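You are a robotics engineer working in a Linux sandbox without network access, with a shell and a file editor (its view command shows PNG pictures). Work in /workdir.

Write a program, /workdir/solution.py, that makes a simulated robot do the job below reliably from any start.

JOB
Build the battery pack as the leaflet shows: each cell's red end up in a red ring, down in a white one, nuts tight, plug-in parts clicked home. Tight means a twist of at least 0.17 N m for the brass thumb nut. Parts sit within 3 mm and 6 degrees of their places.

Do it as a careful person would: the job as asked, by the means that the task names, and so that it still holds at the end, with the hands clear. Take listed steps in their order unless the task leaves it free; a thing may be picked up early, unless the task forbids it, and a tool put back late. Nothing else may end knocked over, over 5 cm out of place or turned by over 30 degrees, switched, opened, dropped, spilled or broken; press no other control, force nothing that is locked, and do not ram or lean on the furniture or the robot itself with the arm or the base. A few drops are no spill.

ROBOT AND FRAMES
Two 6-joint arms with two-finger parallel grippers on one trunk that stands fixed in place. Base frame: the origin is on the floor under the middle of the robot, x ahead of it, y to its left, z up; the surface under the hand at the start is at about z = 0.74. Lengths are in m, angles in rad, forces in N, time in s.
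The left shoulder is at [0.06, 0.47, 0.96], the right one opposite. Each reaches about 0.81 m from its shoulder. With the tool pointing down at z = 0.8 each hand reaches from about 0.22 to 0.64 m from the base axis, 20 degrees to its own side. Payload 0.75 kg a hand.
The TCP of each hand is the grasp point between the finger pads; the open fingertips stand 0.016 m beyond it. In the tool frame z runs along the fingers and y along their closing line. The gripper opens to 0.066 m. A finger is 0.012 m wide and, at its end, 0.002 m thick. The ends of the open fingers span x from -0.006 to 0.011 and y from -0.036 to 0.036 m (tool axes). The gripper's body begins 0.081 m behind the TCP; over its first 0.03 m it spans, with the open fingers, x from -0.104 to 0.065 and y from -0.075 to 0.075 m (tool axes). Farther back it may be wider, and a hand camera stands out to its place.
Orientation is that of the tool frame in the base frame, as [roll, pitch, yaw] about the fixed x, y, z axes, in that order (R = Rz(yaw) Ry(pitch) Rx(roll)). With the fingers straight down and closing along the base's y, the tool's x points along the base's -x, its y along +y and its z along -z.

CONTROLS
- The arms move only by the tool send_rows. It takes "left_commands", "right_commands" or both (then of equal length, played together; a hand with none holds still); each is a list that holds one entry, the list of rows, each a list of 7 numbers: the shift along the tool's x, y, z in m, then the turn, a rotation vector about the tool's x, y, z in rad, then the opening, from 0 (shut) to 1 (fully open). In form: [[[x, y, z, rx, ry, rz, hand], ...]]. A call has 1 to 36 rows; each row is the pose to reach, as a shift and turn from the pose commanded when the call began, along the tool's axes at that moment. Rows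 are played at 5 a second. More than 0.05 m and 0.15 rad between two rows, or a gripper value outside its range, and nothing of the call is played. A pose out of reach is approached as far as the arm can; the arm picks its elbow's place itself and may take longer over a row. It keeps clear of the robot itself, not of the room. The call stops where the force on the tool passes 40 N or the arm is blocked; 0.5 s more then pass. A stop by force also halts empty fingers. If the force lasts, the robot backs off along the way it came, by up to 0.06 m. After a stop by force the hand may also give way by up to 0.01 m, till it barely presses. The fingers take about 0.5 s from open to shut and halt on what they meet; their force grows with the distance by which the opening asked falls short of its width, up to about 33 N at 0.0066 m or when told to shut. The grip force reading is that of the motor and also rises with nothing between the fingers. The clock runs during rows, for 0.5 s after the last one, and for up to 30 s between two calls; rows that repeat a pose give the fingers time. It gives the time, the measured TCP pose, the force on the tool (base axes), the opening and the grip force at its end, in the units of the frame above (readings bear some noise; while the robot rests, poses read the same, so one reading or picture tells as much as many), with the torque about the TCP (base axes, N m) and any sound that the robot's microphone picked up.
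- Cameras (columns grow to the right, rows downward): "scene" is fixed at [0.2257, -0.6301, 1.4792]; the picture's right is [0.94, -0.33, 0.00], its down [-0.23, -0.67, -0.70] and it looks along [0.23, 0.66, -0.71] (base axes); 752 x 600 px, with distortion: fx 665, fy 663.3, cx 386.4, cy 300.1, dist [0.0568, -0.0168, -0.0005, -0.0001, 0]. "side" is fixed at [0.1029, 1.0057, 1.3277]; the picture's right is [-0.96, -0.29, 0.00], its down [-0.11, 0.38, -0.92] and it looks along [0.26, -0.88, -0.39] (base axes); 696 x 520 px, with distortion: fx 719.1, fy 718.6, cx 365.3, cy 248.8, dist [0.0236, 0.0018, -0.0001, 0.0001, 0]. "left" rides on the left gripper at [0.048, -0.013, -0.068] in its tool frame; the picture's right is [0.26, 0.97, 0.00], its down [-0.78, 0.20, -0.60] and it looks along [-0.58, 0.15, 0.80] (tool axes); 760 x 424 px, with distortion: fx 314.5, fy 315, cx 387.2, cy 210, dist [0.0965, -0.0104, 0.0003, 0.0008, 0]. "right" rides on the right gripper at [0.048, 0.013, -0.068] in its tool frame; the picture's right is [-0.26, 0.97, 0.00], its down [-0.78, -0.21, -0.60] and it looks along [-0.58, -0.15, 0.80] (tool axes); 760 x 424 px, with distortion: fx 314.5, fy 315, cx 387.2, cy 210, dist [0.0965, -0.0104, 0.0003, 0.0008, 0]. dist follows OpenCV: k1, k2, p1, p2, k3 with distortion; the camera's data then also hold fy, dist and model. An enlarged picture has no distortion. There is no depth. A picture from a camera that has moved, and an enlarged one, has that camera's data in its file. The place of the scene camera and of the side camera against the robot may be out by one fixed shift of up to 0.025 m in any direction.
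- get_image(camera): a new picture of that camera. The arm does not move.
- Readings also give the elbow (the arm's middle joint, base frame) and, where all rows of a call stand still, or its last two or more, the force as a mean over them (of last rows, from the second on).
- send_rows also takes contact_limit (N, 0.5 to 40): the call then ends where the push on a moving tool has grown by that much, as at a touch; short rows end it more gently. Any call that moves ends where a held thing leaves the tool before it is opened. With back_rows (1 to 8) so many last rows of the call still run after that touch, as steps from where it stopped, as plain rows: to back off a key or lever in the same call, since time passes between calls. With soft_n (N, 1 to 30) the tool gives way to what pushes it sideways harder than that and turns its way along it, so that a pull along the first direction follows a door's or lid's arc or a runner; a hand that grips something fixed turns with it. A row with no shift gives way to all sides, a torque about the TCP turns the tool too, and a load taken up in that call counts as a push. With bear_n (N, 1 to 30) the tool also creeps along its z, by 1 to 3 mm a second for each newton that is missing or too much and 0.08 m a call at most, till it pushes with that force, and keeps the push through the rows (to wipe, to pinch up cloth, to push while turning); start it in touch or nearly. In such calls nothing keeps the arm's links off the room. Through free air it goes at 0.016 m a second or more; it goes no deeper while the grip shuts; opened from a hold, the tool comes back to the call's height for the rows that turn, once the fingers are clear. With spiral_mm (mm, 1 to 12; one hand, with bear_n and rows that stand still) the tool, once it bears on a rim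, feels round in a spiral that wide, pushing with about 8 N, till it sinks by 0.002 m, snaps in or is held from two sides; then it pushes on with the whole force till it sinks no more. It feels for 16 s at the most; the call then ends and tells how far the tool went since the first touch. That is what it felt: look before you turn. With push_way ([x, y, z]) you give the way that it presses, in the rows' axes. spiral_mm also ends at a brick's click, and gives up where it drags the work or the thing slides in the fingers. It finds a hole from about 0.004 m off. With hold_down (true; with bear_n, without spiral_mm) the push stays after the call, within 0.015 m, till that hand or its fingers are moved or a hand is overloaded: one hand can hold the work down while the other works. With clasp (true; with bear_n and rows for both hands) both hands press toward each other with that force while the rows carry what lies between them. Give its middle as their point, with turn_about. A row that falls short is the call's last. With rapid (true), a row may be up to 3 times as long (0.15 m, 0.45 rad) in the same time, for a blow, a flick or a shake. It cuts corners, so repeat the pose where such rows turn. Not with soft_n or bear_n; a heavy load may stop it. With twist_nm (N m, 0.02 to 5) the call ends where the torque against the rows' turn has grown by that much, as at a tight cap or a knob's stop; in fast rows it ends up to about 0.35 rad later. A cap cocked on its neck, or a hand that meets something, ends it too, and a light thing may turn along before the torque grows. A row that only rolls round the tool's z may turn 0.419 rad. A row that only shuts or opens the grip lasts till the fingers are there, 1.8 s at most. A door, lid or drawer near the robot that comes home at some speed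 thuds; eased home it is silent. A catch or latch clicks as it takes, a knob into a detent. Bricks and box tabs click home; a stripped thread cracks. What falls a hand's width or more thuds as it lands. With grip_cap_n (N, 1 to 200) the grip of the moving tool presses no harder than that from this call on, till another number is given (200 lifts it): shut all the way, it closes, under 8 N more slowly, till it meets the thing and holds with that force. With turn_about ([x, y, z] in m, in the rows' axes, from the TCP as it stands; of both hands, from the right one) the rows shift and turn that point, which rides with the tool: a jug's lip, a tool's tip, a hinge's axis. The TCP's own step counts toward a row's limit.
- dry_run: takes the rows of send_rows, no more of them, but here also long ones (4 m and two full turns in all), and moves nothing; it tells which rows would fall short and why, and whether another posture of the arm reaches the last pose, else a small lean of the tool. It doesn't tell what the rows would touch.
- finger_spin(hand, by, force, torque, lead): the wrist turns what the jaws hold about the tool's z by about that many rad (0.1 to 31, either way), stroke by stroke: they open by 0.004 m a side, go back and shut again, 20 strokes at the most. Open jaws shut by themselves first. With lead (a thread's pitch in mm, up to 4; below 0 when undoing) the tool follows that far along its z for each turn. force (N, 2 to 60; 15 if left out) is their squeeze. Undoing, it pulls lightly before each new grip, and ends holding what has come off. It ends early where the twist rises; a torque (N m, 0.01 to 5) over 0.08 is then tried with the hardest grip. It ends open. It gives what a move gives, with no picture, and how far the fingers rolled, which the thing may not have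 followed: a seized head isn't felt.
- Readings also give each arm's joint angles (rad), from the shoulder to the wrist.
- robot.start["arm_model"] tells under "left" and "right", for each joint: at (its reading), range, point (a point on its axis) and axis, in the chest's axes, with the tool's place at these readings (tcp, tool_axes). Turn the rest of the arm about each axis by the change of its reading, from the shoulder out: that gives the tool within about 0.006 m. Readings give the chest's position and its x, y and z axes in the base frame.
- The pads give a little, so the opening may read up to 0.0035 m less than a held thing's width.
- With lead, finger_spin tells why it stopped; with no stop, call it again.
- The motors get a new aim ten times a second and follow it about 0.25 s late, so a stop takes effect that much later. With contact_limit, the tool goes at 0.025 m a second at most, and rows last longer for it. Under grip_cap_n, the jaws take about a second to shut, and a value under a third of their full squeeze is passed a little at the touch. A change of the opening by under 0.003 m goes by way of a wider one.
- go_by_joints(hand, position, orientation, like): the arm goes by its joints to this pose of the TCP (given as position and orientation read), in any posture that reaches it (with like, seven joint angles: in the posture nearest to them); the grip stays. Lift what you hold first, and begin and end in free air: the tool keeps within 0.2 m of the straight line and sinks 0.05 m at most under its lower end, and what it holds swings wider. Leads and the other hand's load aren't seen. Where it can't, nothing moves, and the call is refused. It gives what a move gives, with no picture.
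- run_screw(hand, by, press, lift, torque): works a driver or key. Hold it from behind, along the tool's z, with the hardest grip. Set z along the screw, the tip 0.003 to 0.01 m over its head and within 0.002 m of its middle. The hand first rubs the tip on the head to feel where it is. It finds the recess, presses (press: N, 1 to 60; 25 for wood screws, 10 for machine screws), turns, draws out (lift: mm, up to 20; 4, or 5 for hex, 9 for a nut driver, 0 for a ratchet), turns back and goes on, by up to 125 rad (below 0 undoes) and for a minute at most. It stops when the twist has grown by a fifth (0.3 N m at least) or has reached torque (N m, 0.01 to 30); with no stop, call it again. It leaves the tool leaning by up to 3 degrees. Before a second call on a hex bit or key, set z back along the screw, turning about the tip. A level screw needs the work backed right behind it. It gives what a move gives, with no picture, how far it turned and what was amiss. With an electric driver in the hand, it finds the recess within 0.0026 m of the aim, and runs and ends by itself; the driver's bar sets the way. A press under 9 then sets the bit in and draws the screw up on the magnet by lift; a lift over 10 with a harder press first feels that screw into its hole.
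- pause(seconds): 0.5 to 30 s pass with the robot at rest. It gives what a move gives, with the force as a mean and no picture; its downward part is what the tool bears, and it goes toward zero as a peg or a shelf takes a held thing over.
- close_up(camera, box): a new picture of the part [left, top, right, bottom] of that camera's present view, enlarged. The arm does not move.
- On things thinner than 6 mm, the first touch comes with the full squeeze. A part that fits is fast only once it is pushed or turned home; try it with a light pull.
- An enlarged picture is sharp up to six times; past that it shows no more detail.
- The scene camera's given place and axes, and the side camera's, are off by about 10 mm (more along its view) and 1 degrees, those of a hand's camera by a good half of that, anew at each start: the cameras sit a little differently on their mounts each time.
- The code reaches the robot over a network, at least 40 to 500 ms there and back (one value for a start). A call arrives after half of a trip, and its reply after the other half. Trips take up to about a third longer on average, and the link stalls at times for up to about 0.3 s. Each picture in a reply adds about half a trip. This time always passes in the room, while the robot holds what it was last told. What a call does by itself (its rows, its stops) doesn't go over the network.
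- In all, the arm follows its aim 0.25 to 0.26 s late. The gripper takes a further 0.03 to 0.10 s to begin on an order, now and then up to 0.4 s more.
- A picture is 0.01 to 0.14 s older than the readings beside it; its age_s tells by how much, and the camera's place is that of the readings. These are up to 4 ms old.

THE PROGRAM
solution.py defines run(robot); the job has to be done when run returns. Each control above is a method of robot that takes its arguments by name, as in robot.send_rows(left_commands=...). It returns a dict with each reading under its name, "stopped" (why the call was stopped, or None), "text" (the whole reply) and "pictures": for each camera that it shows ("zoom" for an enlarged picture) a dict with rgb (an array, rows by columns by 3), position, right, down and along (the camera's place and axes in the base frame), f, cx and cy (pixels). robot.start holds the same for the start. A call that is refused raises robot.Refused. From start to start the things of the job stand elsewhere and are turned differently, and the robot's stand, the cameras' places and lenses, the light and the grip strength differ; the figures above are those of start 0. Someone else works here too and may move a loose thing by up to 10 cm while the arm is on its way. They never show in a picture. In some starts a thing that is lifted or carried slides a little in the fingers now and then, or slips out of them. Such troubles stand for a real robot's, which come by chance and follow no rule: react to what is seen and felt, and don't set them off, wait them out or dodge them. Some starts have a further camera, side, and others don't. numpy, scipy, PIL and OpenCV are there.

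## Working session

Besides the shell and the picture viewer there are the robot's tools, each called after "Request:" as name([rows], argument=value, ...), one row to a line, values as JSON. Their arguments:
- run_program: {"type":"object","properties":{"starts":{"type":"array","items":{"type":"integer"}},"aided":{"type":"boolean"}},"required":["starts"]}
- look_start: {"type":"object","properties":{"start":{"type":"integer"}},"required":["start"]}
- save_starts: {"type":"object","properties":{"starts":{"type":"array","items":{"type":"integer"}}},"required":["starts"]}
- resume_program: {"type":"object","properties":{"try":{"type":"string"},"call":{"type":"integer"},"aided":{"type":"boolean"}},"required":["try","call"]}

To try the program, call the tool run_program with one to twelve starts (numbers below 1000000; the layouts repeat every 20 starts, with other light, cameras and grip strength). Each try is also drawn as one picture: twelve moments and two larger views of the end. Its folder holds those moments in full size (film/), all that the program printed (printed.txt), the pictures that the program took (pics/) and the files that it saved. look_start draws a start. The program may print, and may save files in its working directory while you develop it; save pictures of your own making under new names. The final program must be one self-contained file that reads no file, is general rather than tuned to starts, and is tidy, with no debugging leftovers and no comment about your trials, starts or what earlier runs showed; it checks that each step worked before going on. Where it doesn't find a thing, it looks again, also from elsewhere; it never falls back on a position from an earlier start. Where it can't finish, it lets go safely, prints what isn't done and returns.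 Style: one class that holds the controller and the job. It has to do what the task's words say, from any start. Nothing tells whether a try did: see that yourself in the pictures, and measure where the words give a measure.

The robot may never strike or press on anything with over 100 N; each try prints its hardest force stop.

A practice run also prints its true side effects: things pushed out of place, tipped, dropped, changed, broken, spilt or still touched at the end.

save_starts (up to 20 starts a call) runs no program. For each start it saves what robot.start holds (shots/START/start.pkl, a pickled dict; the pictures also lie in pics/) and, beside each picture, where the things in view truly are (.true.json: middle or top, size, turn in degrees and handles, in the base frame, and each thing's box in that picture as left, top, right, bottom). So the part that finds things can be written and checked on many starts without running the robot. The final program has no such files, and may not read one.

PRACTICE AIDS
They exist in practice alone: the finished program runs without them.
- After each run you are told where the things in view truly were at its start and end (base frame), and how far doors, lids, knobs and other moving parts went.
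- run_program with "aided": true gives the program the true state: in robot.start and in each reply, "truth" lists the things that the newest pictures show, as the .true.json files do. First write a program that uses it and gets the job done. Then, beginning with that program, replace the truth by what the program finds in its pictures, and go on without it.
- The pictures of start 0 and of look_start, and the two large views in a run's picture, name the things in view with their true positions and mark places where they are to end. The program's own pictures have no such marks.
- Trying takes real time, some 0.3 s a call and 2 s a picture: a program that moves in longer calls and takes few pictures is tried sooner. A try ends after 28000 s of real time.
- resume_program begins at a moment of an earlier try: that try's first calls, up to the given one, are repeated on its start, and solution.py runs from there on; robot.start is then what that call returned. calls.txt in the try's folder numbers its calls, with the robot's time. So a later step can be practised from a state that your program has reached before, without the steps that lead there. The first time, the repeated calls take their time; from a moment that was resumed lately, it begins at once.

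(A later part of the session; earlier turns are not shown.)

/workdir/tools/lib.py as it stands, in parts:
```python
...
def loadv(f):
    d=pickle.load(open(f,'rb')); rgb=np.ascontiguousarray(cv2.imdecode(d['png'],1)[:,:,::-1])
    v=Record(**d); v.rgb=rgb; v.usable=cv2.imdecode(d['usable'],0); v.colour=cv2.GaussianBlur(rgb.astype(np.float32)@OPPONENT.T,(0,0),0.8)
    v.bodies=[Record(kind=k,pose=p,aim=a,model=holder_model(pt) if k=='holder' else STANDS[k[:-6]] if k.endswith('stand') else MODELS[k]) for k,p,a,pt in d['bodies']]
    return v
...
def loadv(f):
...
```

```bash
cd /workdir; cat src/p1* src/p2*
```

```text
from types import SimpleNamespace as Record

import cv2
import numpy as np
from scipy.optimize import least_squares
from scipy.spatial.transform import Rotation

MM = 0.001
DEG = np.pi / 180
EX, EY, EZ = np.eye(3)


# ---------------------------------------------------------------------------- rigid motions

def turn(vector):
    return cv2.Rodrigues(np.array(vector, float))[0]


def turn_vector(matrix):
    return Rotation.from_matrix(matrix[:3, :3]).as_rotvec()


def squared(axes):
    """The rotation nearest to three rounded axes."""
    left, _, right = np.linalg.svd(np.array(axes, float).T)
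    return left @ right


def frame(position=(0, 0, 0), axes=None):
    pose = np.eye(4)
    pose[:3, 3] = position
    if axes is not None:
        pose[:3, :3] = axes
    return pose


def upright(position, yaw):
    return frame(position, turn(yaw * EZ))


def raised(pose, height):
    return frame(height * EZ) @ pose


def inverse(pose):
    return frame(-pose[:3, :3].T @ pose[:3, 3], pose[:3, :3].T)


def place(pose, points):
    return np.asarray(points, float) @ pose[:3, :3].T + pose[:3, 3]


def length(vector):
    return np.linalg.norm(vector, axis=-1)


def unit(vector):
    return vector / np.maximum(length(vector), 1e-12)[..., None]


def bearing(vector):
    return np.arctan2(vector[1], vector[0])


def wrapped(angle):
    return (angle + np.pi) % (2 * np.pi) - np.pi


def motion(step, pivot):
    """The motion that turns by step[3:] about the pivot and shifts by step[:3]."""
    axes = turn(step[3:])
    return frame(pivot - axes @ pivot + step[:3], axes)


def steps(change, pivot):
    """The six numbers from which motion() makes this change."""
    return np.r_[place(change, pivot) - pivot, turn_vector(change)]


def offset(start, end):
    """The shift and the turn, in base axes, that lead from one pose to another."""
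    return steps(end @ inverse(start), start[:3, 3])


def leeway(shifts, turns, axes=np.eye(3)):
    """The covariance of a motion with these deviations (mm, degrees) along and about the axes."""
    scaled = np.kron(np.eye(2), axes) * np.r_[np.ones(3) * shifts * MM, np.ones(3) * turns * DEG]
    return scaled @ scaled.T
# ---------------------------------------------------------------------------- the parts

COLOURS = {
    "mat": (132, 106, 74), "black": (36, 36, 38), "red": (185, 55, 52), "white": (190, 190, 186),
    "alloy": (165, 165, 170), "steel": (140, 138, 135), "yellow": (195, 160, 40), "teal": (55, 165, 170),
    "blue": (45, 80, 155), "sky": (50, 130, 205), "brass": (175, 135, 45), "bore": (70, 42, 15), "copper": (200, 112, 58),
    "green": (38, 105, 44), "navy": (32, 58, 100), "board": (160, 38, 36), "grey": (88, 90, 96),
}
OPPONENT = np.array([[1 / 3, 1 / 3, 1 / 3], [1.2, -1.2, 0], [0.5, 0.5, -1]], np.float32)
PAINTS = list(COLOURS)
PAINT_COLOURS = np.array([np.multiply(COLOURS[name], shade) for name in PAINTS for shade in (1, 0.68)]) @ OPPONENT.T


def disc(diameter, x=0, y=0):
    return tuple(MM * np.array([x, y, diameter / 2, diameter / 2, diameter / 2]))


def oblong(long_side, short_side, x=0, y=0, corner=0):
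    return tuple(MM * np.array([x, y, long_side / 2, short_side / 2, corner]))


def rim(shape, spacing):
    """Points along a shape's rim, with its direction at each."""
    x, y, half_x, half_y, corner = shape
    if corner >= max(half_x, half_y):
        angle = np.linspace(0, 2 * np.pi, int(max(12, 2 * np.pi * corner / spacing)), endpoint=False)
        out = np.c_[np.cos(angle), np.sin(angle)]
        return out * corner + (x, y), out[:, ::-1] * (-1, 1)
    points, ways = [], []
    for way, half, aside in (((1, 0), half_x, half_y), ((0, 1), half_y, half_x)):
        number = int(max(2, 2 * (half - corner) / spacing))
        along = ((np.arange(number) + 0.5) / number * 2 - 1) * (half - corner - 0.3 * MM)
        for side in (1, -1):
            points.append(np.outer(along, way) + side * aside * np.array(way[::-1]) + (x, y))
            ways.append(np.tile(way, (number, 1)))
    return np.concatenate(points), np.concatenate(ways)


def solid(paint, shape, bottom, top, holes=(), edges="top bottom walls holes"):
    """An upright prism; edges names those of its edges that are looked for in pictures."""
    return Record(paint=paint, shape=shape, bottom=bottom * MM, top=top * MM, holes=list(holes), edges=edges)


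def mark(paint, shape, height, holes=()):
    return solid(paint, shape, height - 0.05, height + 0.05, holes, "top holes")


def model(spacing, *solids):
    """A part made of prisms, with points on its edges every so many millimetres."""
    points, ways, outer = [np.zeros((0, 3))], [np.zeros((0, 3))], []
    for piece in solids:
        rims = [(piece.shape, getattr(piece, face)) for face in ("top", "bottom") if face in piece.edges]
        rims += [(hole, piece.top) for hole in piece.holes if "holes" in piece.edges]
        for shape, height in rims:
            flat, way = rim(shape, spacing * MM)
            points.append(np.c_[flat, np.full(len(flat), height)])
            ways.append(np.c_[way, np.zeros(len(way))])
        number = int(max(2, (piece.top - piece.bottom) / (spacing * MM))) * ("walls" in piece.edges)
        piece.levels = piece.bottom + (np.arange(number) + 0.5) / max(number, 1) * (piece.top - piece.bottom)
        outer += [(x, y, z) for x, y in rim(piece.shape, 8 * MM)[0] for z in (piece.bottom, piece.top)]
    return Record(solids=solids, points=np.concatenate(points), ways=np.concatenate(ways),
                  corners=np.array(outer), radius=length(outer).max() + 4 * MM)


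POCKETS = [(x, y) for x in (-43, -17, 17, 43) for y in (-17, 17)]
STUDS = (-72, 72)
RING_LEVEL = 32


def holder_model(ring_paints):
    return model(
        2.5, solid("alloy", oblong(171.2, 95.3), 0, 9.3, edges="top bottom"),
        solid("black", oblong(117.7, 65.5, corner=4), 9.3, RING_LEVEL, [disc(19, *pocket) for pocket in POCKETS],
              "top bottom walls"),
        solid("yellow", oblong(22, 11.8, -62, -40, 1), 9.3, 18.1),
        *(mark(paint, disc(25, *pocket), RING_LEVEL, [disc(21, *pocket)]) for paint, pocket in zip(ring_paints, POCKETS)),
        *(solid("steel", disc(12, x), 9.3, 61.5, edges="top walls") for x in STUDS),
        *(solid("steel", disc(5.9, x), 61.5, 105, edges="walls") for x in STUDS))


MODELS = {
    "cell": model(1.5, solid("teal", disc(18.25), -31.5, 31.5),
                  solid("red", disc(15), 31.5, 32.3, edges="top"), solid("steel", disc(6.8), 32.3, 32.8, edges="top"),
                  solid("steel", disc(12.7), -31.8, -31.5, edges="bottom")),
    "grid": model(2.5, solid("white", oblong(164, 59, corner=5), 0.15, 7.85,
                             [disc(19.1, *pocket) for pocket in POCKETS] + [disc(7, x) for x in STUDS]),
                  *(solid("white", disc(5, x), 7.85, 21, edges="top walls") for x, _ in POCKETS[::2])),
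    "plate": model(1.5, solid("copper", oblong(44, 52, corner=4), 0, 2.8, [disc(6.1, x) for x in (-13, 13)]),
                   solid("black", oblong(10.4, 41.3), 2.8, 14.7)),
    "cover": model(2, solid("blue", oblong(164, 59, corner=5), 0.15, 7.85,
                            [disc(6.9, x) for x in STUDS] + [disc(5.6, 0, -14)]),
                   mark("white", oblong(40.2, 9.1, -33.9, -18), 7.9),
                   solid("black", oblong(37.2, 9.1, 33.3, 8), 7.85, 17),
                   solid("black", oblong(20.6, 7.1, -36, 8), 7.85, 17)),
    "nut": model(1.5, solid("brass", disc(24.4), 4.4, 12), solid("brass", disc(12), 0, 4.4, edges=""),
                 solid("brass", disc(22.6), 12, 13, edges="top"), mark("bore", disc(6.55), 13)),
    "board": model(1.2, solid("board", oblong(46, 30), -1.5, 0), solid("alloy", oblong(29.9, 9.85, 0, 8), 0, 7.05, edges=""),
                   solid("alloy", oblong(29.9, 8.85, 0, 7.5), 0, 7.05, edges="top"),
                   solid("black", oblong(10.1, 4, -7.9, -9.1), 0, 1.5), solid("black", oblong(5.2, 4, 10, -9.1), 0, 1.5),
                   solid("black", oblong(12.6, 5, -11), -11.2, -1.5, edges=""),
                   solid("black", oblong(7.5, 5, 12), -11.2, -1.5, edges="")),
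    "fuse": model(0.8, solid("navy", oblong(18.4, 4.4), 6.7, 16.3, edges="bottom walls"),
                  solid("navy", oblong(19.1, 5.1), 16.3, 18.6, edges="walls"), mark("sky", oblong(19.1, 5.1), 18.65),
                  *(solid("steel", oblong(5.2, 1, x), 0, 6.7, edges="bottom walls") for x in (-4.65, 4.65))),
    "probe": model(1, solid("green", disc(13), 24, 43.2), solid("steel", disc(5), 0, 24, edges="")),
}

# How high above the mat a part's frame lies in the supply, and what it rests on there (in its own frame).
REST = {"cell": 9.3, "grid": 10, "plate": 0, "cover": 10, "nut": 0, "board": 13.8, "fuse": 4, "probe": 2}
RAILS = model(3, *(solid("mat", oblong(6, 70, x), -10, 0) for x in (-60, 60)))
STANDS = {"grid": RAILS, "cover": RAILS,
          "board": model(3, solid("grey", oblong(42, 14), -13.8, -4)),
          "fuse": model(3, solid("grey", oblong(25.4, 11.9), -4, 5.9)),
          "probe": model(3, solid("grey", oblong(17.6, 17.6), -2, 24))}


def holds(width, places, bearings, drawback=0):
    """Ways to grip a part: the width between the pads, their middle (mm) and the hand's bearing, in the part's frame."""
    return [(width * MM, MM * np.array(middle), yaw * DEG, drawback) for middle in places for yaw in bearings]


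ALL_ROUND = range(0, 360, 15)
LYING = frame(axes=turn(np.pi / 2 * EY))
SLAB_HOLDS = holds(59, [(0, 0, 4.5)], (0, 180)) + holds(59, [(x, 0, 8.5) for x in (0, 15, -15)], (0, 180), 0.8)
HOLDS = {
    "cell": holds(18.25, [(0, 0, 0)], (0, 180)),
    "grid": SLAB_HOLDS,
    "cover": SLAB_HOLDS,
    "plate": holds(10.4, [(0, y, 11.5) for y in (0, 11, -11)], (90, 270)) + holds(41.3, [(0, 0, 11)], (0, 180), 0.2),
    "nut": holds(24, [(0, 0, 9.5)], ALL_ROUND),
    "board": holds(30, [(0, 8, 6.5)], (90, 270)) + holds(10, [(0, 8, 6.5)], (0, 180), 0.2),
    "fuse": holds(19, [(0, 0, 17)], (90, 270)) + holds(5, [(0, 0, 17)], (0, 180), 0.2),
    "probe": holds(13, [(0, 0, 38)], ALL_ROUND),
}


def fitting(base, turns, entry, points):
    """How a part goes in: what carries it, the turns (degrees) that leave it the same, how high above its seat it
    first meets anything, and the points of it (mm) that have to line up."""
    return Record(base=base, turns=np.array(turns) * DEG, entry=entry * MM, points=MM * np.array(points, float))


FITTINGS = {
    "cell": fitting("holder", ALL_ROUND, 21.5, [(0, 0, -32)]),
    "grid": fitting("holder", (0, 180), 43, [(x, 0, 0) for x in STUDS]),
    "plate": fitting("grid", (0, 180), 9, [(x, 0, 0) for x in (-13, 13)]),
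    "cover": fitting("holder", (0,), 15, [(x, 0, 0) for x in STUDS]),
    "nut": fitting("holder", ALL_ROUND, 7, [(0, 0, 0)]),
    "board": fitting("cover", (0,), 7, [(x, 0, -11) for x in (-11, 12)]),
    "fuse": fitting("cover", (0, 180), 7, [(x, 0, 0) for x in (-5, 5)]),
    "probe": fitting("cover", ALL_ROUND, 24, [(0, 0, 0)]),
}
# The seats that follow the cells', in the leaflet's order, each in the frame of what carries it (mm).
SEATS = [("grid", (0, 0, 62)), ("plate", (-30, 0, 13)), ("plate", (30, 0, 13)), ("cover", (0, 0, 90)),
         ("nut", (STUDS[0], 0, 98)), ("nut", (STUDS[1], 0, 98)),
         ("board", (34, 8, 21)), ("fuse", (-36.2, 8, 10.3)), ("probe", (0, -14, -16))]


def corners(body):
    return place(body.pose, body.model.corners)


def clearance(points, bodies):
    """The least distance from the points to the bodies, below zero where they go in."""
    least = np.inf
    for body in bodies:
        local = place(inverse(body.pose), points[length(points - body.pose[:3, 3]) < body.model.radius + 0.05])
        for piece in body.model.solids if len(local) else ():
            x, y, half_x, half_y, corner = piece.shape
            out = np.abs(local[:, :2] - (x, y)) - (half_x - corner, half_y - corner)
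            aside = length(np.maximum(out, 0)) + np.minimum(out.max(1), 0) - corner
            out = np.c_[aside, np.maximum(piece.bottom - local[:, 2], local[:, 2] - piece.top)]
            least = min(least, (length(np.maximum(out, 0)) + np.minimum(out.max(1), 0)).min())
    return least
```

```bash
cd /workdir; cat src/p5*; cat tools/lib.py tools/show.py; grep -n "" runs/039_start46/log.txt | awk -F: '{split($2,a," "); if (a[1]>=470 && a[1]<=540) print}' | cut -c1-210 | cut -d: -f2-
```

```text
# ---------------------------------------------------------------------------- finding things

BLACK = OPPONENT @ COLOURS["black"]


def finger_edges(view, pose, width, sides=(1, -1)):
    """The fingers' outlines as a view should show them, for a hand at this pose."""
    points, ways, insides = [], [], []
    for side in sides:
        for *corners, number in FINGER_EDGES:
            start, end, inside = place(pose, on_finger(corners, side, width))
            points.append(start + np.outer(np.arange(1, number + 1) / (number + 1), end - start))
            ways.append(np.tile(unit(end - start), (number, 1)))
            insides.append(np.tile(inside, (number, 1)))
    points, ways, insides = (np.concatenate(listed) for listed in (points, ways, insides))
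    pixels = project(view, points)
    normals = unit(project(view, points + 1e-4 * ways) - pixels)[:, ::-1] * (1, -1)
    normals *= np.sign(((pixels - project(view, insides)) * normals).sum(1))[:, None]
    return chosen(Record(points=points, pixels=pixels, normals=normals, outward=np.zeros(len(points)),
                         change=np.tile([90.0, 10, 10], (len(points), 1)), inner=np.tile(BLACK, (len(points), 1)),
                         light=np.zeros(len(points))),
                  in_sight(view, pixels))


def fit_fingers(view, width):
    """Where a view posed in the hand's frame shows the hand, and the share of the fingers' edges met."""
    slopes, rates, shifts, tips = slope_field(view, 2, 30, BLACK), [], [], np.zeros(3)
    for side in (1, -1):
        edges = finger_edges(view, np.eye(4), width, [side])
        edges = chosen(edges, edges.points[:, 2] > -21 * MM)
        for way, shift in zip(np.eye(2), best_shift(edges, 30, slopes, 2, BLACK)[0]):
            rates.append(pixel_rates(view, edges.points, np.tile(way, (len(edges.points), 1)), tips)[:, :3])
            shifts.append(np.full(len(edges.points), shift))
    pose = frame(np.linalg.lstsq(np.concatenate(rates), np.concatenate(shifts), rcond=None)[0])
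    belief = np.linalg.inv(leeway(6, 0.4))
    for reach in (16, 12, 8, 6, 4, 3, 2, 2):
        edges = finger_edges(view, pose, width)
        shift, plain = find_edges(view, edges, reach)
        rates, weights = pixel_rates(view, edges.points, edges.normals, pose[:3, 3]), plain
        for _ in range(6):
            step = np.linalg.solve(rates.T @ (rates * weights[:, None]) + belief,
                                   rates.T @ (weights * shift) - belief @ steps(pose, tips))
            weights = plain / (1 + (3 * (rates @ step - shift) / reach) ** 2)
        pose = motion(step, pose[:3, 3]) @ pose
    return pose, (weights > 0.4).mean()


def hide_fingers(view, pose, width, sides):
    """Mark as unusable what these fingers of a hand at this pose cover."""
    margin = max(1, int(view.focal[0] / 60))
    for points in (FINGER, KNUCKLE):
        for side in sides:
            pixels = project(view, place(pose, on_finger(points, side, width)))
            outline = cv2.convexHull(np.clip(pixels, -3e4, 3e4).astype(np.int32))
            cv2.fillConvexPoly(view.usable, outline, 0)
            cv2.polylines(view.usable, [outline], True, 0, margin)


def colours_at(view, points):
    """The colours that the view shows at those of the points that it covers."""
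    pixels = project(view, points)
    pixels = pixels[in_sight(view, pixels)]
    return sample(view.rgb, pixels[None])[0].astype(float) if len(pixels) else np.zeros((0, 3))


def circle(diameter, x, y, z):
    flat = rim(disc(diameter, x, y), 1.5 * MM)[0]
    return np.c_[flat, np.full(len(flat), z * MM)]


def redness(colours):
    return (colours[:, 0] - colours[:, 1]) / np.maximum(colours[:, 0] + colours[:, 1], 1)


def red_end(view, cell):
    """Which end of a cell (1 or -1 along its z) is red, by the end that faces the camera; 0 if that is unclear."""
    facing = unit(view.pose[:3, 3] - cell.pose[:3, 3]) @ cell.pose[:3, 2]
    colours = colours_at(view, place(cell.pose, circle(10, 0, 0, 32 * np.sign(facing))))
    if abs(facing) < 0.45 or len(colours) < 10:
        return 0
    red = np.median(redness(colours))
    return int(np.sign(facing)) * (1 if red > 0.33 else -1 if -0.1 < red < 0.22 else 0)


def from_above(view, height):
    """The view redrawn at a pixel a millimetre on a level, its usable part and the place of its corner."""
    size = 700
    corner = on_level(view, view.centre * (1, 0.6), height) - size / 2 * MM * (EX + EY)
    points = corner + MM * np.dstack([*np.meshgrid(np.arange(size), np.arange(size)), np.zeros((size, size))])
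    pixels = project(view, points)
    usable = in_sight(view, pixels.reshape(-1, 2)).reshape(size, size)
    return sample(view.rgb, np.clip(pixels, -1e4, 1e4)), usable & (length(points - view.pose[:3, 3]) < 0.6), corner


def holder_guess(view, level):
    """The pose, but for a half turn, at which the view is most like the holder's eight rings."""
    rgb, usable, corner = from_above(view, level + RING_LEVEL * MM)
    light, radius = np.log(rgb[..., 0].astype(np.float32) + 10), np.hypot(*np.mgrid[-17:18, -17:18])
    inner, ring, outer = (cv2.filter2D(light, -1, band / band.sum()) for band in
                          (np.float32((radius >= low) & (radius < high)) for low, high in ((5, 9), (10.3, 12.7), (13.7, 16))))
    rings = cv2.dilate(np.clip(np.minimum(ring - inner, ring - outer), 0, 0.4) * usable, np.ones((3, 3)))
    rings, best = np.pad(rings, 50), (0, None)
    for yaw in np.arange(0, 180, 3) * DEG:
        corners = np.round(50 + np.array(POCKETS) @ turn(yaw * EZ)[:2, :2].T).astype(int)
        votes = sum(rings[y:y + len(light), x:x + len(light)] for x, y in corners)
        y, x = np.unravel_index(votes.argmax(), votes.shape)
        if votes.max() > best[0]:
            best = votes.max(), upright(corner + MM * np.array([x, y, -RING_LEVEL]), yaw)
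    return best[1]


def read_holder(view, pose):
    """The holder as the view shows it at this pose: turned as its yellow plug tells, with its rings' colours."""
    def yellowness(trial):
        colours = colours_at(view, place(trial, circle(6, -62, -40, 18)))
        return np.median((colours[:, 1] - colours[:, 2]) / (colours[:, 1] + colours[:, 2] + 1)) if len(colours) else 0

    pose = max(pose, pose @ upright(0, np.pi), key=yellowness)
    rings = [colours_at(view, place(pose, circle(23, *pocket, RING_LEVEL))) for pocket in POCKETS]
    if yellowness(pose) < 0.25 or min(len(colours) for colours in rings) < 15:
        return None
    paints = ["red" if np.median(redness(colours)) > 0.22 else "white" for colours in rings]
    return Record(kind="holder", pose=pose, paints=paints, model=holder_model(paints))


# What gives a part away: hues (degrees), least saturation and brightness, the patch's height above the
# mat and its sides (mm).
LOOKS = {
    "cell": ((160, 196), 0.42, 60, 10, (65, 18)),
    "grid": (None, 0, 135, 18, (164, 59)),
    "plate": ((8, 28), 0.6, 90, 3, (52, 44)),
    "cover": ((210, 235), 0.5, 50, 18, (164, 59)),
    "nut": ((36, 58), 0.63, 80, 8, (26, 24)),
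    "board": ((345, 370), 0.55, 60, 13, (45, 30)),
    "fuse": ((197, 220), 0.55, 80, 18, (19, 9)),
    "probe": ((105, 155), 0.4, 50, 38, (20, 13)),
}


def sightings(view, kind, level, mat):
    """Rough poses of the patches that have this kind of part's colour and size and lie on the mat."""
    hues, least_saturation, least_value, height, sides = LOOKS[kind]
    rgb, usable, corner = from_above(view, level + height * MM)
    rgb = cv2.GaussianBlur(rgb, (0, 0), 0.8) * np.float32(np.divide(COLOURS["mat"], mat))
    hue, saturation, value = cv2.split(cv2.cvtColor(rgb, cv2.COLOR_RGB2HSV))
    on_mat = (np.abs(hue - 34) < 9) & (np.abs(saturation - 0.45) < 0.14)
    match = saturation < 0.25 if hues is None else (hue - hues[0]) % 360 < hues[1] - hues[0]
    match = np.uint8(match & (saturation > least_saturation) & (value > least_value) & usable)
    match = cv2.morphologyEx(match, cv2.MORPH_OPEN, np.ones((2, 2)))
    match = cv2.morphologyEx(match, cv2.MORPH_CLOSE, np.ones((7, 7)))
    poses, border = [], cv2.dilate(np.uint8(~usable), np.ones((5, 5)), borderValue=1)
    for outline in cv2.findContours(match, cv2.RETR_EXTERNAL, cv2.CHAIN_APPROX_SIMPLE)[0]:
        middle, size, angle = cv2.minAreaRect(outline)
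        if not all(0.65 * side - 2 < seen < 1.25 * side + 9 for seen, side in zip(sorted(size)[::-1], sides)):
            continue
        if border[outline[:, 0, 1], outline[:, 0, 0]].any() and (max(size) < 0.96 * sides[0] or min(size) < 0.85 * sides[1]):
            continue
        around = np.zeros_like(match)
        cv2.polylines(around, [np.int32(cv2.boxPoints((middle, np.add(size, 24), angle)))], True, 1, 5)
        if on_mat[(around > 0) & usable].sum() > 0.3 * usable[around > 0].sum():
            yaw = (angle + 90 * (size[1] > size[0]) + 90 * (kind == "plate")) * DEG
            pose = upright(corner + MM * np.r_[middle, REST[kind] - height], yaw)
            poses.append(pose @ LYING if kind == "cell" else pose)
    return poses
import pickle,json,glob,sys,time,os
PARTS=sorted(glob.glob('/workdir/src/p[0-9]*.py'))
exec(compile(''.join(open(f).read()+'\n' for f in PARTS),'all','exec'))
np.set_printoptions(precision=2,suppress=True,linewidth=200)
def rd(r,h): return frame(r[h+'_position'],Rotation.from_euler('xyz',r[h+'_orientation']).as_matrix())
def overlay(v,bodies,others=(),sc=1,reach=3):
    e=expected_edges(v,bodies,others); im=cv2.resize(v.rgb[:,:,::-1].copy(),None,fx=sc,fy=sc,interpolation=cv2.INTER_CUBIC)
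    if len(e.points):
        s,w=find_edges(v,e,reach)
        for p,a,b in zip(e.pixels,s,w):
            cv2.circle(im,tuple((((p+.5)*sc-.5)*16).astype(int)),12,(0,255,0) if b>0 and abs(a)<1 else (0,255,255) if b>0 else (255,0,255),-1,cv2.LINE_AA,4)
    return im
def mont(ims,cols,out='/workdir/v/m.png',sc=1):
    h=max(i.shape[0] for i in ims); w=max(i.shape[1] for i in ims); rows=-(-len(ims)//cols)
    M=np.zeros((rows*h,cols*w,3),np.uint8)
    for k,i in enumerate(ims): M[k//cols*h:k//cols*h+i.shape[0],k%cols*w:k%cols*w+i.shape[1]]=i
    cv2.imwrite(out,cv2.resize(M,None,fx=sc,fy=sc,interpolation=cv2.INTER_AREA))
U6=np.r_[[MM]*3,[DEG]*3]
def loadv(f):
    d=pickle.load(open(f,'rb')); rgb=np.ascontiguousarray(cv2.imdecode(d['png'],1)[:,:,::-1])
    v=Record(**d); v.rgb=rgb; v.usable=cv2.imdecode(d['usable'],0); v.colour=cv2.GaussianBlur(rgb.astype(np.float32)@OPPONENT.T,(0,0),0.8)
    v.bodies=[Record(kind=k,pose=p,aim=a,model=holder_model(pt) if k=='holder' else STANDS[k[:-6]] if k.endswith('stand') else MODELS[k]) for k,p,a,pt in d['bodies']]
    return v
def label(im,t):
    im=np.ascontiguousarray(im); cv2.putText(im,t,(5,22),0,0.7,(0,255,255),2); return im
def plot(series,out='/workdir/v/m.png',w=1400,h=150):
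    ims=[]
    for name,*ys in series:
        im=np.full((h,w,3),255,np.uint8); lo=min(np.min(y) for y in ys); hi=max(np.max(y) for y in ys)+1e-9
        f=lambda y:np.c_[60+np.arange(len(y))*(w-70)/len(y),h-8-(np.array(y)-lo)/(hi-lo)*(h-16)].astype(np.int32)
        if lo<0<hi: cv2.line(im,(60,f([0])[0,1]),(w,f([0])[0,1]),(200,200,200))
        for y,c in zip(ys,[(200,0,0),(0,0,220),(0,150,0),(0,0,0)]):
            cv2.polylines(im,[f(y)],False,c,1,cv2.LINE_AA)
            for p in f(y): cv2.circle(im,tuple(map(int,p)),2,c,-1)
        for t,yy in(('%.1f'%hi,14),(name,h//2),('%.1f'%lo,h-4)): cv2.putText(im,t,(2,yy),0,.45,(0,0,0))
        im[-1]=0; ims.append(im)
    cv2.imwrite(out,np.vstack(ims))
def unpack(bs): return [Record(kind=k,pose=p,paints=pt,model=holder_model(pt) if k=='holder' else STANDS[k[:-6]] if k.endswith('stand') else MODELS[k]) for k,p,pt in bs]
def loadfits(run):
    run='/workdir/runs/'+run; out=[]
    for f in pickle.load(open(run+'/fits.pkl','rb')):
        f=Record(**f); f.file='%s/%s.pkl'%(run,f.view); f.n=int(f.view[1:]); f.kind=f.bodies[0][0]; out.append(f)
    return out
def fitcase(f):
    v=loadv(f.file); v.pose=f.pose; return v,unpack(f.bodies),unpack(f.others)
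def loadcp(f):
    d=PackBuilder.__new__(PackBuilder); d.__dict__.update(pickle.load(open('/workdir/runs/'+f,'rb'))); d.note=lambda *a:None
    for p in d.parts: p.model=MODELS[p.kind]
    d.holder.model=holder_model(d.holder.paints)
    for st,(k,sp) in zip(d.seats[8:],SEATS): st.kind=k; st.local=frame(MM*np.array(sp))
    return d
_loadv=loadv
def loadv(f):
    v=_loadv(f); run=os.path.dirname(f); n=int(os.path.basename(f)[1:5])
    if bytes(v.png[:4].ravel())[1:4]!=b'PNG':
        for k in sorted(range(n-2,n+12),key=lambda k:abs(k-n)):
            g='%s/pics/%03d_zoom.png'%(run,k)
            if os.path.exists(g):
                im=cv2.imread(g)[:,:,::-1]
                if im.shape==v.rgb.shape and np.abs(im.astype(int)-v.rgb).mean()<6:
                    v.rgb=np.ascontiguousarray(im); v.colour=cv2.GaussianBlur(v.rgb.astype(np.float32)@OPPONENT.T,(0,0),0.8); v.orig=True; break
    return v
def crop(im,v,pts,size=330,margin=1.25):
    p=project(v,pts); c=(p.min(0)+p.max(0))/2; h=np.ptp(p,axis=0).max()/2*margin; return c,h
def zoomed(v,b,o,size=330,margin=1.3):
    p=project(v,np.concatenate([corners(x) for x in b])); c=(p.min(0)+p.max(0))/2; h=np.ptp(p,axis=0).max()/2*margin; k=size/2/h
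    im=cv2.warpAffine(v.rgb[:,:,::-1].copy(),np.array([[k,0,size/2-k*c[0]],[0,k,size/2-k*c[1]]]),(size,size),flags=cv2.INTER_CUBIC)
    im=(255*(im/255.)**0.75).astype(np.uint8); e=expected_edges(v,b,o)
    if len(e.points):
        s,w=find_edges(v,e,3)
        for q,a,x in zip(e.pixels,s,w): cv2.circle(im,tuple(((k*(q-c)+size/2)*16).astype(int)),16,(0,255,0) if x>0 and abs(a)<1 else (0,255,255) if x>0 else (255,0,255),-1,cv2.LINE_AA,4)
    return im
exec(open('/workdir/tools/lib.py').read())
# show.py run cols scale v1 v2:kind run/v3:kind ...
ims=[]
for a in sys.argv[4:]:
    r=sys.argv[1]
    if '/' in a: r,a=a.split('/')
    run=glob.glob('/workdir/runs/%s'%r)[0] if os.path.isdir('/workdir/runs/'+r) else glob.glob('/workdir/runs/%s*'%r)[0]
    n,_,kind=a.partition(':')
    v=loadv('%s/v%04d.pkl'%(run,int(n)))
    if kind:
        bs=[b for b in v.bodies if b.kind in kind.split(',') or kind=='all']; im=overlay(v,bs,[b for b in v.bodies if not any(b is c for c in bs)])
    else: im=v.rgb[:,:,::-1].copy()
    ims.append(label(im,n))
mont(ims,int(sys.argv[2]),sc=float(sys.argv[3]))
470 t911   step left 3.31 [ 0.3  0.2  3.3 -0.2  0.   0.1] [0.3, -3.7, 1.5]
471 t912   step left 3.0 [ 1.1  0.   2.5  0.3 -0.6 -0.4] [1.9, -4.7, 5.1]
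472 t913   step left 2.48 [ 1.1 -0.1  2.5  0.  -0.7 -0.2] [1.9, -3.8, 7.2]
475 t918 pack v0475 0.89 153 [-0.4 -0.5  0.   0.2 -0.4  0.5] [0.1 0.1 0.1 0.1 0.1 0.1]
475 t918 base v0475 0.89 83 [ 0.3 -0.1 -0.1  0.   0.  -0.2] [0.1 0.  0.1 0.1 0.1 0.1]
475 t918 fit v0475 plate 0.95 145 [ 0.7 -0.2  0.3 -0.3  0.3 -0.2] [0.2 0.  0.1 0.1 0.2 0.1]
475 t918 CHECKPOINT seat9 time 917.6 real 1379 cpu 67
475 t918 SEAT plate [30.  0. 13.] 1.0
475 t918 hold plate left 0.66 10.4 18.0 90.0 [  0.  -11.   11.5]
477 t927 fit v0477 plate 0.99 220 [ 0.  -0.1  1.1 -0.1 -0.3 -0. ] [0.1 0.  0.1 0.2 0.2 0.1]
478 t930   step left 24.24 [-1.  -0.5 19.6  0.2 -0.2 -0.1] [1.2, 0.0, 2.4]
479 t931   step left 10.79 [ 0.3 -0.4  8.9 -0.2 -0.2 -0.2] [2.9, -1.1, 3.1]
480 t932   step left 6.0 [-0.7  2.1  0.8  0.   0.1  0.1] [-4.6, 2.9, 2.2]
481 t934 gripped plate 10.1
484 t940 fit v0484 plate 0.71 67 [ 0.1 -0.1  0.3  0.2 -0.1 -0.1] [0.1 0.1 0.1 0.2 0.2 0.2]
484 t940 grip [-8.1  0.  10.1] [-17.5  -0.2 -54.6]
485 t942   step left 22.73 [ 2.2 -0.8 20.9 -0.3 -0.   0.2] [-4.4, 5.5, 2.3]
486 t944   step left 11.5 [ 0.3  3.3  6.4  0.6  0.3 -0.2] [1.9, -1.8, 1.6]
487 t945   step left 4.0 [-1.3  0.8  3.   0.2  0.  -0. ] [0.5, 1.1, 1.2]
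488 t946   step left 2.99 [-0.3  0.   2.5 -0.1 -0.2  0.2] [-2.8, 2.2, 4.4]
489 t948   step left 2.53 [ 0.1 -0.3  2.3 -0.1 -0.2  0.2] [-4.0, 5.7, 8.7]
491 t952 hold plate right 0.49 41.3 15.0 180.0 [ 0.  0. 11.]
494 t960 fit v0494 plate 0.96 218 [-0.5  0.9 -0.6  0.1 -0.2  0.2] [0.1 0.1 0.1 0.2 0.2 0.1]
495 t963   step right 19.0 [-0.1 -0.7 14.8 -0.3  0.3 -0.5] [1.3, 1.3, 2.2]
496 t964   step right 8.11 [ 0.3  0.4  6.5  0.1  0.1 -0.4] [1.6, 2.5, 2.7]
497 t965   step right 6.0 [-1.8 -1.2 -1.8 -0.5  0.2  0. ] [-1.4, -3.7, 3.8]
498 t968 gripped plate 41.3
501 t974 fit v0501 plate 0.73 119 [ 0.1  1.7  0.2  0.  -0.1  1.7] [0.1 0.1 0.1 0.1 0.3 0.3]
501 t974 grip [ 0.2 -0.1  4.9] [-14.6   0.1 -55.4]
501 t974 pack v0501 0.74 229 [-0.7  1.4 -0.5  0.   0.1 -0.4] [0.1 0.1 0.2 0.1 0.1 0.1]
501 t974 base v0501 0.64 64 [ 0.2 -0.5  0.2  0.   0.   0. ] [0.1 0.1 0.2 0.1 0.1 0.1]
502 t977   step right 10.05 [-1.8  2.   8.   0.   0.1  0.3] [1.8, 1.1, 3.5]
503 t978   step right 8.05 [-0.9  0.9 -0.9 -0.1  0.2  0.2] [0.9, 1.5, 2.5]
504 t978 fit v0504 plate 0.53 77 [ 0.1  0.  -0.1 -0.1 -0.  -0.1] [0.1 0.1 0.1 0.2 0.3 0.3]
504 t978 grip [ 0.1 -0.2  4.9] [-14.7   0.1 -55.4]
504 t978 pack v0504 0.72 210 [-0.1 -0.5  0.5  0.4  0.1 -0.1] [0.  0.1 0.1 0.1 0.1 0.1]
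504 t978 base v0504 0.74 58 [ 0.1 -0.2 -0.2 -0.1 -0.   0.1] [0.  0.1 0.1 0.1 0.1 0.1]
505 t981   step right 5.66 [-1.3 -0.   3.6 -0.5  0.2  0.1] [1.4, 0.8, 1.6]
506 t982   step right 2.5 [ 0.6 -0.4  2.4 -0.1  0.1  0.1] [-0.8, 0.0, 2.1]
507 t984   step right 2.38 [ 0.8 -0.7 -0.4 -0.1 -0.  -0.1] [3.5, 2.2, 2.6]
507 t984 entry
508 t985   step right 2.5 [ 0.4  0.   2.7 -0.  -0.  -0.1] [0.8, 1.0, 2.9]
509 t986   step right 2.5 [ 0.3  0.6  0.5  0.1 -0.1 -0.1] [4.9, 2.7, 3.3]
510 t988   step right 4.1 [ 0.3  0.6  3.1  0.1 -0.2 -0.4] [4.6, 3.6, 2.2]
511 t989   step right 3.0 [ 0.   0.6  1.4  0.1 -0.3 -0.1] [-5.3, -4.6, 2.9]
512 t990   step right 2.0 [ 0.1  0.6  1.3  0.2 -0.3 -0. ] [-9.6, -8.0, 3.4]
513 t992   step right 2.0 [ 0.2  0.7  1.3  0.2 -0.3  0.2] [-5.2, -4.1, 7.0]
516 t996 pack v0516 0.33 115 [-0.8  0.3 -0.  -0.1 -0.2  0.1] [0.1 0.1 0.2 0.3 0.1 0.1]
516 t996 fit v0516 plate 0.06 13 [-6.4  3.8 -1.2 -0.4  1.5 -0.5] [0.1 0.3 0.3 1.1 1.1 0.6]
518 t1000 pack v0518 0.75 461 [-0.8  0.1  0.1 -0.  -0.1 -0.2] [0.1 0.1 0.2 0.1 0.1 0.1]
518 t1000 base v0518 0.82 176 [-0.  -0.3  0.1  0.  -0.  -0.1] [0.  0.1 0.2 0.1 0.1 0. ]
518 t1000 fit v0518 plate 0.04 8 [ 0.6 -1.2  0.4  4.1 -5.9  0.9] [0.5 0.4 2.2 2.  2.2 0.4]
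520 t1004 pack v0520 0.57 255 [ 0.1  0.4 -0.9  0.2  0.   0. ] [0.1 0.1 0.3 0.1 0.1 0.1]
520 t1004 base v0520 0.48 79 [-0.  -0.1  0.1  0.   0.  -0. ] [0.  0.1 0.2 0.1 0.1 0.1]
520 t1004 fit v0520 plate 0.11 24 [-6.3  4.7  0.3 -3.8 17.2  4.4] [0.3 1.1 1.3 2.6 1.3 0.5]
522 t1008 pack v0522 0.81 458 [-0.1 -0.5  0.2  0.1 -0.3  0.2] [0.1 0.1 0.2 0.1 0.1 0.1]
522 t1008 base v0522 0.77 172 [ 0.  -0.2  0.   0.   0.  -0.1] [0.1 0.1 0.2 0.1 0.1 0.1]
522 t1008 fit v0522 plate 0.14 30 [-7.5 -9.7  2.7  1.5 -0.5  0.3] [0.6 0.5 2.5 1.8 2.4 0.4]
522 t1008 TROUBLE the plate is not seen in its seat
527 t1020 fit v0527 holder 0.75 732 [ 0.9 -0.6  0.   0.   0.   0.1] [0.1 0.1 0.  0.  0.  0.1]
530 t1030 fit v0530 plate 0.33 41 [-6.2 -1.9 -0.2 -0.   0.  -0.3] [0.4 0.4 1.  0.5 0.5 0.7]
530 t1030 seen plate [387.7 -49.3 746.6] -100 [np.float64(0.33)]
532 t1032 fit v0532 plate 0.0 0 [0. 0. 0. 0. 0. 0.] [4.  4.  1.  0.5 0.5 8. ]
532 t1032 seen plate [547.9  -5.8 746.6] -178 [0.0]
532 t1032 fit v0532 plate 0.48 80 [ 0.2  0.1  0.2 -0.1 -0.   0.8] [0.5 0.2 1.  0.5 0.5 0.6]
532 t1032 seen plate [378.5 -51.5 746.8] -11 [np.float64(0.48)]
532 t1032 SEAT plate [30.  0. 13.] 1.0
532 t1032 hold plate right 0.73 10.4 12.0 90.0 [  0.  -11.   11.5]
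534 t1036 fit v0534 plate 0.57 116 [-4.8  0.9 11.6 -0.5  0.1  0.1] [0.1 0.  0.2 0.3 0.3 0.1]
535 t1038   step right 16.12 [ 0.8 -1.  13.2  0.3 -0.3 -0.2] [2.1, 3.0, 3.7]
536 t1040   step right 7.23 [-0.4 -0.2  5.3  0.5 -0.3 -0.1] [1.3, 1.1, 3.6]
537 t1041   step right 5.32 [-1.9 -2.1 -2.2 -0.2  0.1  0.3] [-6.1, -10.2, 2.8]
538 t1043 gripped plate 0.0
538 t1043 TROUBLE the fingers missed the plate
```

```bash
cd /workdir; python3 tools/show.py 039_start46 3 0.6 501 504 516 518 522 530 532 534; python3 -c "
import cv2; print(cv2.imread('/workdir/v/m.png').shape)"
```

```text
(763, 1368, 3)
```

View /workdir/v/m.png

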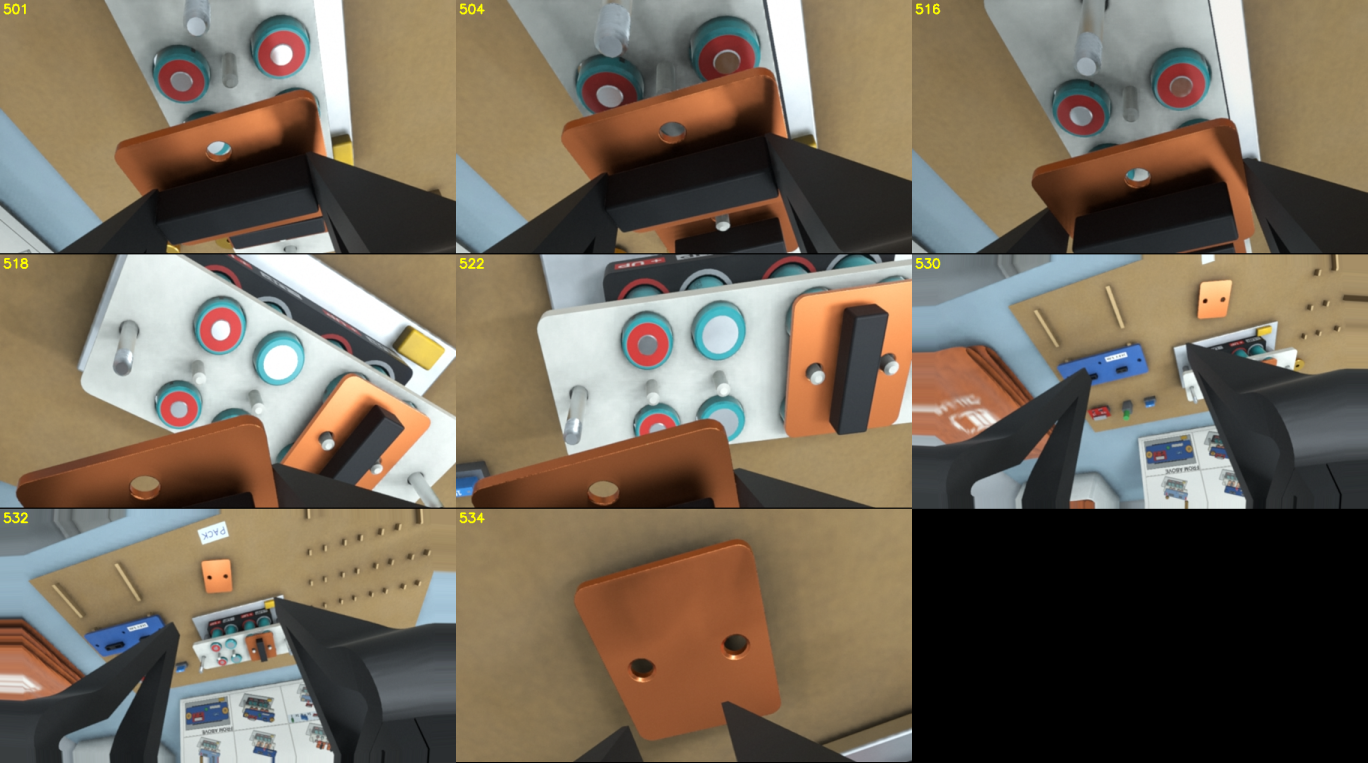

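```bash
cd /workdir; cat > tools/t.py <<'E'
exec(open('/workdir/tools/lib.py').read())
for n in (494,501,504,516,518,520,522,527,530):
    v=loadv('/workdir/runs/039_start46/v%04d.pkl'%n); print(n,v.side,v.width/MM, v.hand[:3,3]/MM)
E
python3 tools/t.py; sed -n 510,520p runs/039_start46/calls.txt | cut -c1-200; grep -h "hold plate" runs/03[289]*/log.txt | awk '{print $5,$7,$8}' | sort | uniq -c | sort -k3,3n -k4,4n; sed -n 1,100p src/p4_arm.py | grep -n -i "PAD\|TIPS\|FINGER\|SPAN" | head -20
```

```text
494 right 51.1 [384.77  -0.61 787.14]
501 right 41.300000000000004 [487.93 -68.46 865.35]
504 right 41.300000000000004 [483.34 -66.21 845.99]
516 right 51.9 [481.93 -70.26 858.86]
518 right 51.9 [486.29 -92.15 917.94]
520 right 51.9 [497.09 -92.8  917.18]
522 right 51.9 [472.53 -88.31 918.63]
527 left 28.099999999999998 [426.48  46.26 965.22]
530 right 58.9 [ 331.93 -150.53  968.48]
510 987.7 s send_rows
511 989.1 s send_rows
512 990.4 s send_rows
513 991.8 s send_rows
514 993.5 s send_rows
515 996.0 s send_rows
516 996.3 s close_up
517 1000.3 s send_rows
518 1000.5 s close_up
519 1003.8 s send_rows
520 1004.0 s close_up
      5 right 10.4 12.0
      2 left 10.4 15.0
     16 right 10.4 15.0
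      7 right 10.4 18.0
     11 left 10.4 18.0
      8 left 10.4 21.0
      3 left 10.4 27.0
      3 left 10.4 30.0
      1 left 10.4 33.0
      3 left 10.4 36.0
      3 left 10.4 39.0
     15 left 10.4 42.0
      1 left 10.4 45.0
      1 left 10.4 48.0
      2 right 41.3 15.0
      5 left 41.3 42.0
      4 left 41.3 45.0
      1 left 41.3 48.0
3:# wrist's dip and its roll. A hand's frame has the tool's axes and lies midway between the fingertips.
6:TIPS = frame(MM * np.array([3, 0, 16]))
7:SPAN = 66 * MM
8:PAD = 5 * MM
19:    return pointing(23 * MM * EZ, 0, tilt) @ frame(PAD * EZ)
62:    return motion(errors[6:12], chain.shoulder), motion(errors[12:], np.zeros(3)) @ TIPS
82:# One finger in mm, with y counted outwards from its pad.
83:FINGER = np.concatenate([box_points((-5 + 0.362 * z, -0.1 * z, z), (5 - 0.2 * z, 2.2 - 0.44 * z, z), 3 - 0.15 * z)
87:FINGER_EDGES = (((4.96, 0.07, 0), (-4.96, 0.07, 0), (0, 0, -16), 6),
94:def on_finger(points, side, width):
99:    fingers = [on_finger(points, side, width) for points in (FINGER, KNUCKLE) for side in (1, -1)]
100:    return np.concatenate([PALM.corners] + fingers)
```

```bash
cd /workdir; grep -n "plate\|TROUBLE\|REPLY" runs/039_start48/log.txt | cut -d: -f2- | cut -c1-170 | awk '$1>400' | head -60
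```

```text
432 t955 SEAT plate [-30.   0.  13.] 1.0
432 t955 hold plate left -0.19 10.4 42.0 90.0 [  0.  -11.   11.5]
435 t965 fit v0435 plate 0.06 12 [18.8  0.2  5.2  0.  -0.5 -0. ] [2.4 4.  1.2 0.7 0.7 1.4]
435 t965 TROUBLE the plate is not where it was
441 t979 fit v0441 plate 0.99 114 [ 0.  -0.5 -0.1 -0.   0.   0.2] [0.5 0.3 0.9 0.5 0.5 0.6]
441 t979 seen plate [523.2 177.4 746.9] -2 [np.float64(0.99)]
441 t979 SEAT plate [-30.   0.  13.] 1.0
441 t979 hold plate left -0.31 10.4 48.0 90.0 [  0.  -11.   11.5]
443 t984 fit v0443 plate 1.0 142 [ 0.5 -0.7  0.6 -0.1 -0.2 -0.3] [0.2 0.  0.1 0.1 0.2 0.1]
448 t994 gripped plate 10.2
449 t997 TROUBLE the plate slipped from the fingers
455 t1011 fit v0455 plate 0.83 162 [ 0.8 -0.9  0.5  0.   0.  -0.9] [0.6 0.2 0.9 0.5 0.5 0.6]
455 t1011 seen plate [508.2 182.8 747.5] -4 [np.float64(0.83)]
455 t1011 SEAT plate [-30.   0.  13.] 1.0
455 t1011 hold plate left -0.33 41.3 45.0 0.0 [ 0.  0. 11.]
457 t1018 fit v0457 plate 0.33 40 [-1.  -2.6  4.7 -0.2  0.6 20.6] [0.1 0.3 0.2 0.6 0.6 1. ]
457 t1018 TROUBLE the plate is not where it was
463 t1032 fit v0463 plate 0.86 167 [ 0.9 -1.   0.6  0.   0.  -0.5] [0.5 0.2 0.9 0.5 0.5 0.6]
463 t1032 seen plate [508.3 182.8 747.5] -4 [np.float64(0.86)]
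463 t1032 SEAT plate [-30.   0.  13.] 1.0
463 t1032 hold plate left -0.33 41.3 45.0 0.0 [ 0.  0. 11.]
465 t1038 fit v0465 plate 0.21 25 [-2.2 -2.8  4.7  0.1  0.9 16. ] [0.1 0.4 0.2 0.7 0.6 0.8]
465 t1038 TROUBLE the plate is not where it was
471 t1051 fit v0471 plate 0.86 146 [ 1.1 -1.   0.7  0.2  0.  -1.1] [0.5 0.1 0.9 0.5 0.5 0.6]
471 t1051 seen plate [508.  182.4 747.6] -4 [np.float64(0.86)]
471 t1051 SEAT plate [-30.   0.  13.] 1.0
471 t1051 hold plate left -0.33 41.3 45.0 0.0 [ 0.  0. 11.]
473 t1058 fit v0473 plate 0.35 39 [-1.2 -4.1  2.9 -0.2  0.4 19.7] [0.1 0.3 0.2 0.7 0.7 1. ]
473 t1058 TROUBLE the plate is not where it was
```

```bash
cd /workdir; awk '$1>=441 && $1<=457' runs/039_start48/log.txt | cut -c1-190; python3 tools/show.py 039_start48 3 0.6 441 443 455 457 457:plate 473 && echo ok
```

```text
441 t979 fit v0441 plate 0.99 114 [ 0.  -0.5 -0.1 -0.   0.   0.2] [0.5 0.3 0.9 0.5 0.5 0.6]
441 t979 seen plate [523.2 177.4 746.9] -2 [np.float64(0.99)]
441 t979 SEAT plate [-30.   0.  13.] 1.0
441 t979 hold plate left -0.31 10.4 48.0 90.0 [  0.  -11.   11.5]
443 t984 fit v0443 plate 1.0 142 [ 0.5 -0.7  0.6 -0.1 -0.2 -0.3] [0.2 0.  0.1 0.1 0.2 0.1]
444 t987   step left 23.26 [-0.5  0.5 19.  -0.  -0.1  0.1] [0.5, -1.9, 2.6]
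445 t989   step left 10.43 [-0.1 -2.5  9.1 -0.3 -0.1 -0.6] [-6.5, 4.5, 4.5]
446 t990   step left 6.0 [ 0.2 -1.   3.1 -0.2 -0.1 -0.3] [-4.2, 3.9, 4.3]
447 t992   step left 3.06 [ 1.5  1.1 -0.6  0.2 -0.1  0.2] [-5.8, 5.0, 4.4]
448 t994 gripped plate 10.2
449 t997 TROUBLE the plate slipped from the fingers
453 t1007 fit v0453 holder 0.85 875 [ 0.   0.1 -0.  -0.  -0.   0. ] [0.1 0.1 0.  0.  0.  0.1]
455 t1011 fit v0455 plate 0.83 162 [ 0.8 -0.9  0.5  0.   0.  -0.9] [0.6 0.2 0.9 0.5 0.5 0.6]
455 t1011 seen plate [508.2 182.8 747.5] -4 [np.float64(0.83)]
455 t1011 SEAT plate [-30.   0.  13.] 1.0
455 t1011 hold plate left -0.33 41.3 45.0 0.0 [ 0.  0. 11.]
457 t1018 fit v0457 plate 0.33 40 [-1.  -2.6  4.7 -0.2  0.6 20.6] [0.1 0.3 0.2 0.6 0.6 1. ]
457 t1018 TROUBLE the plate is not where it was
ok
```

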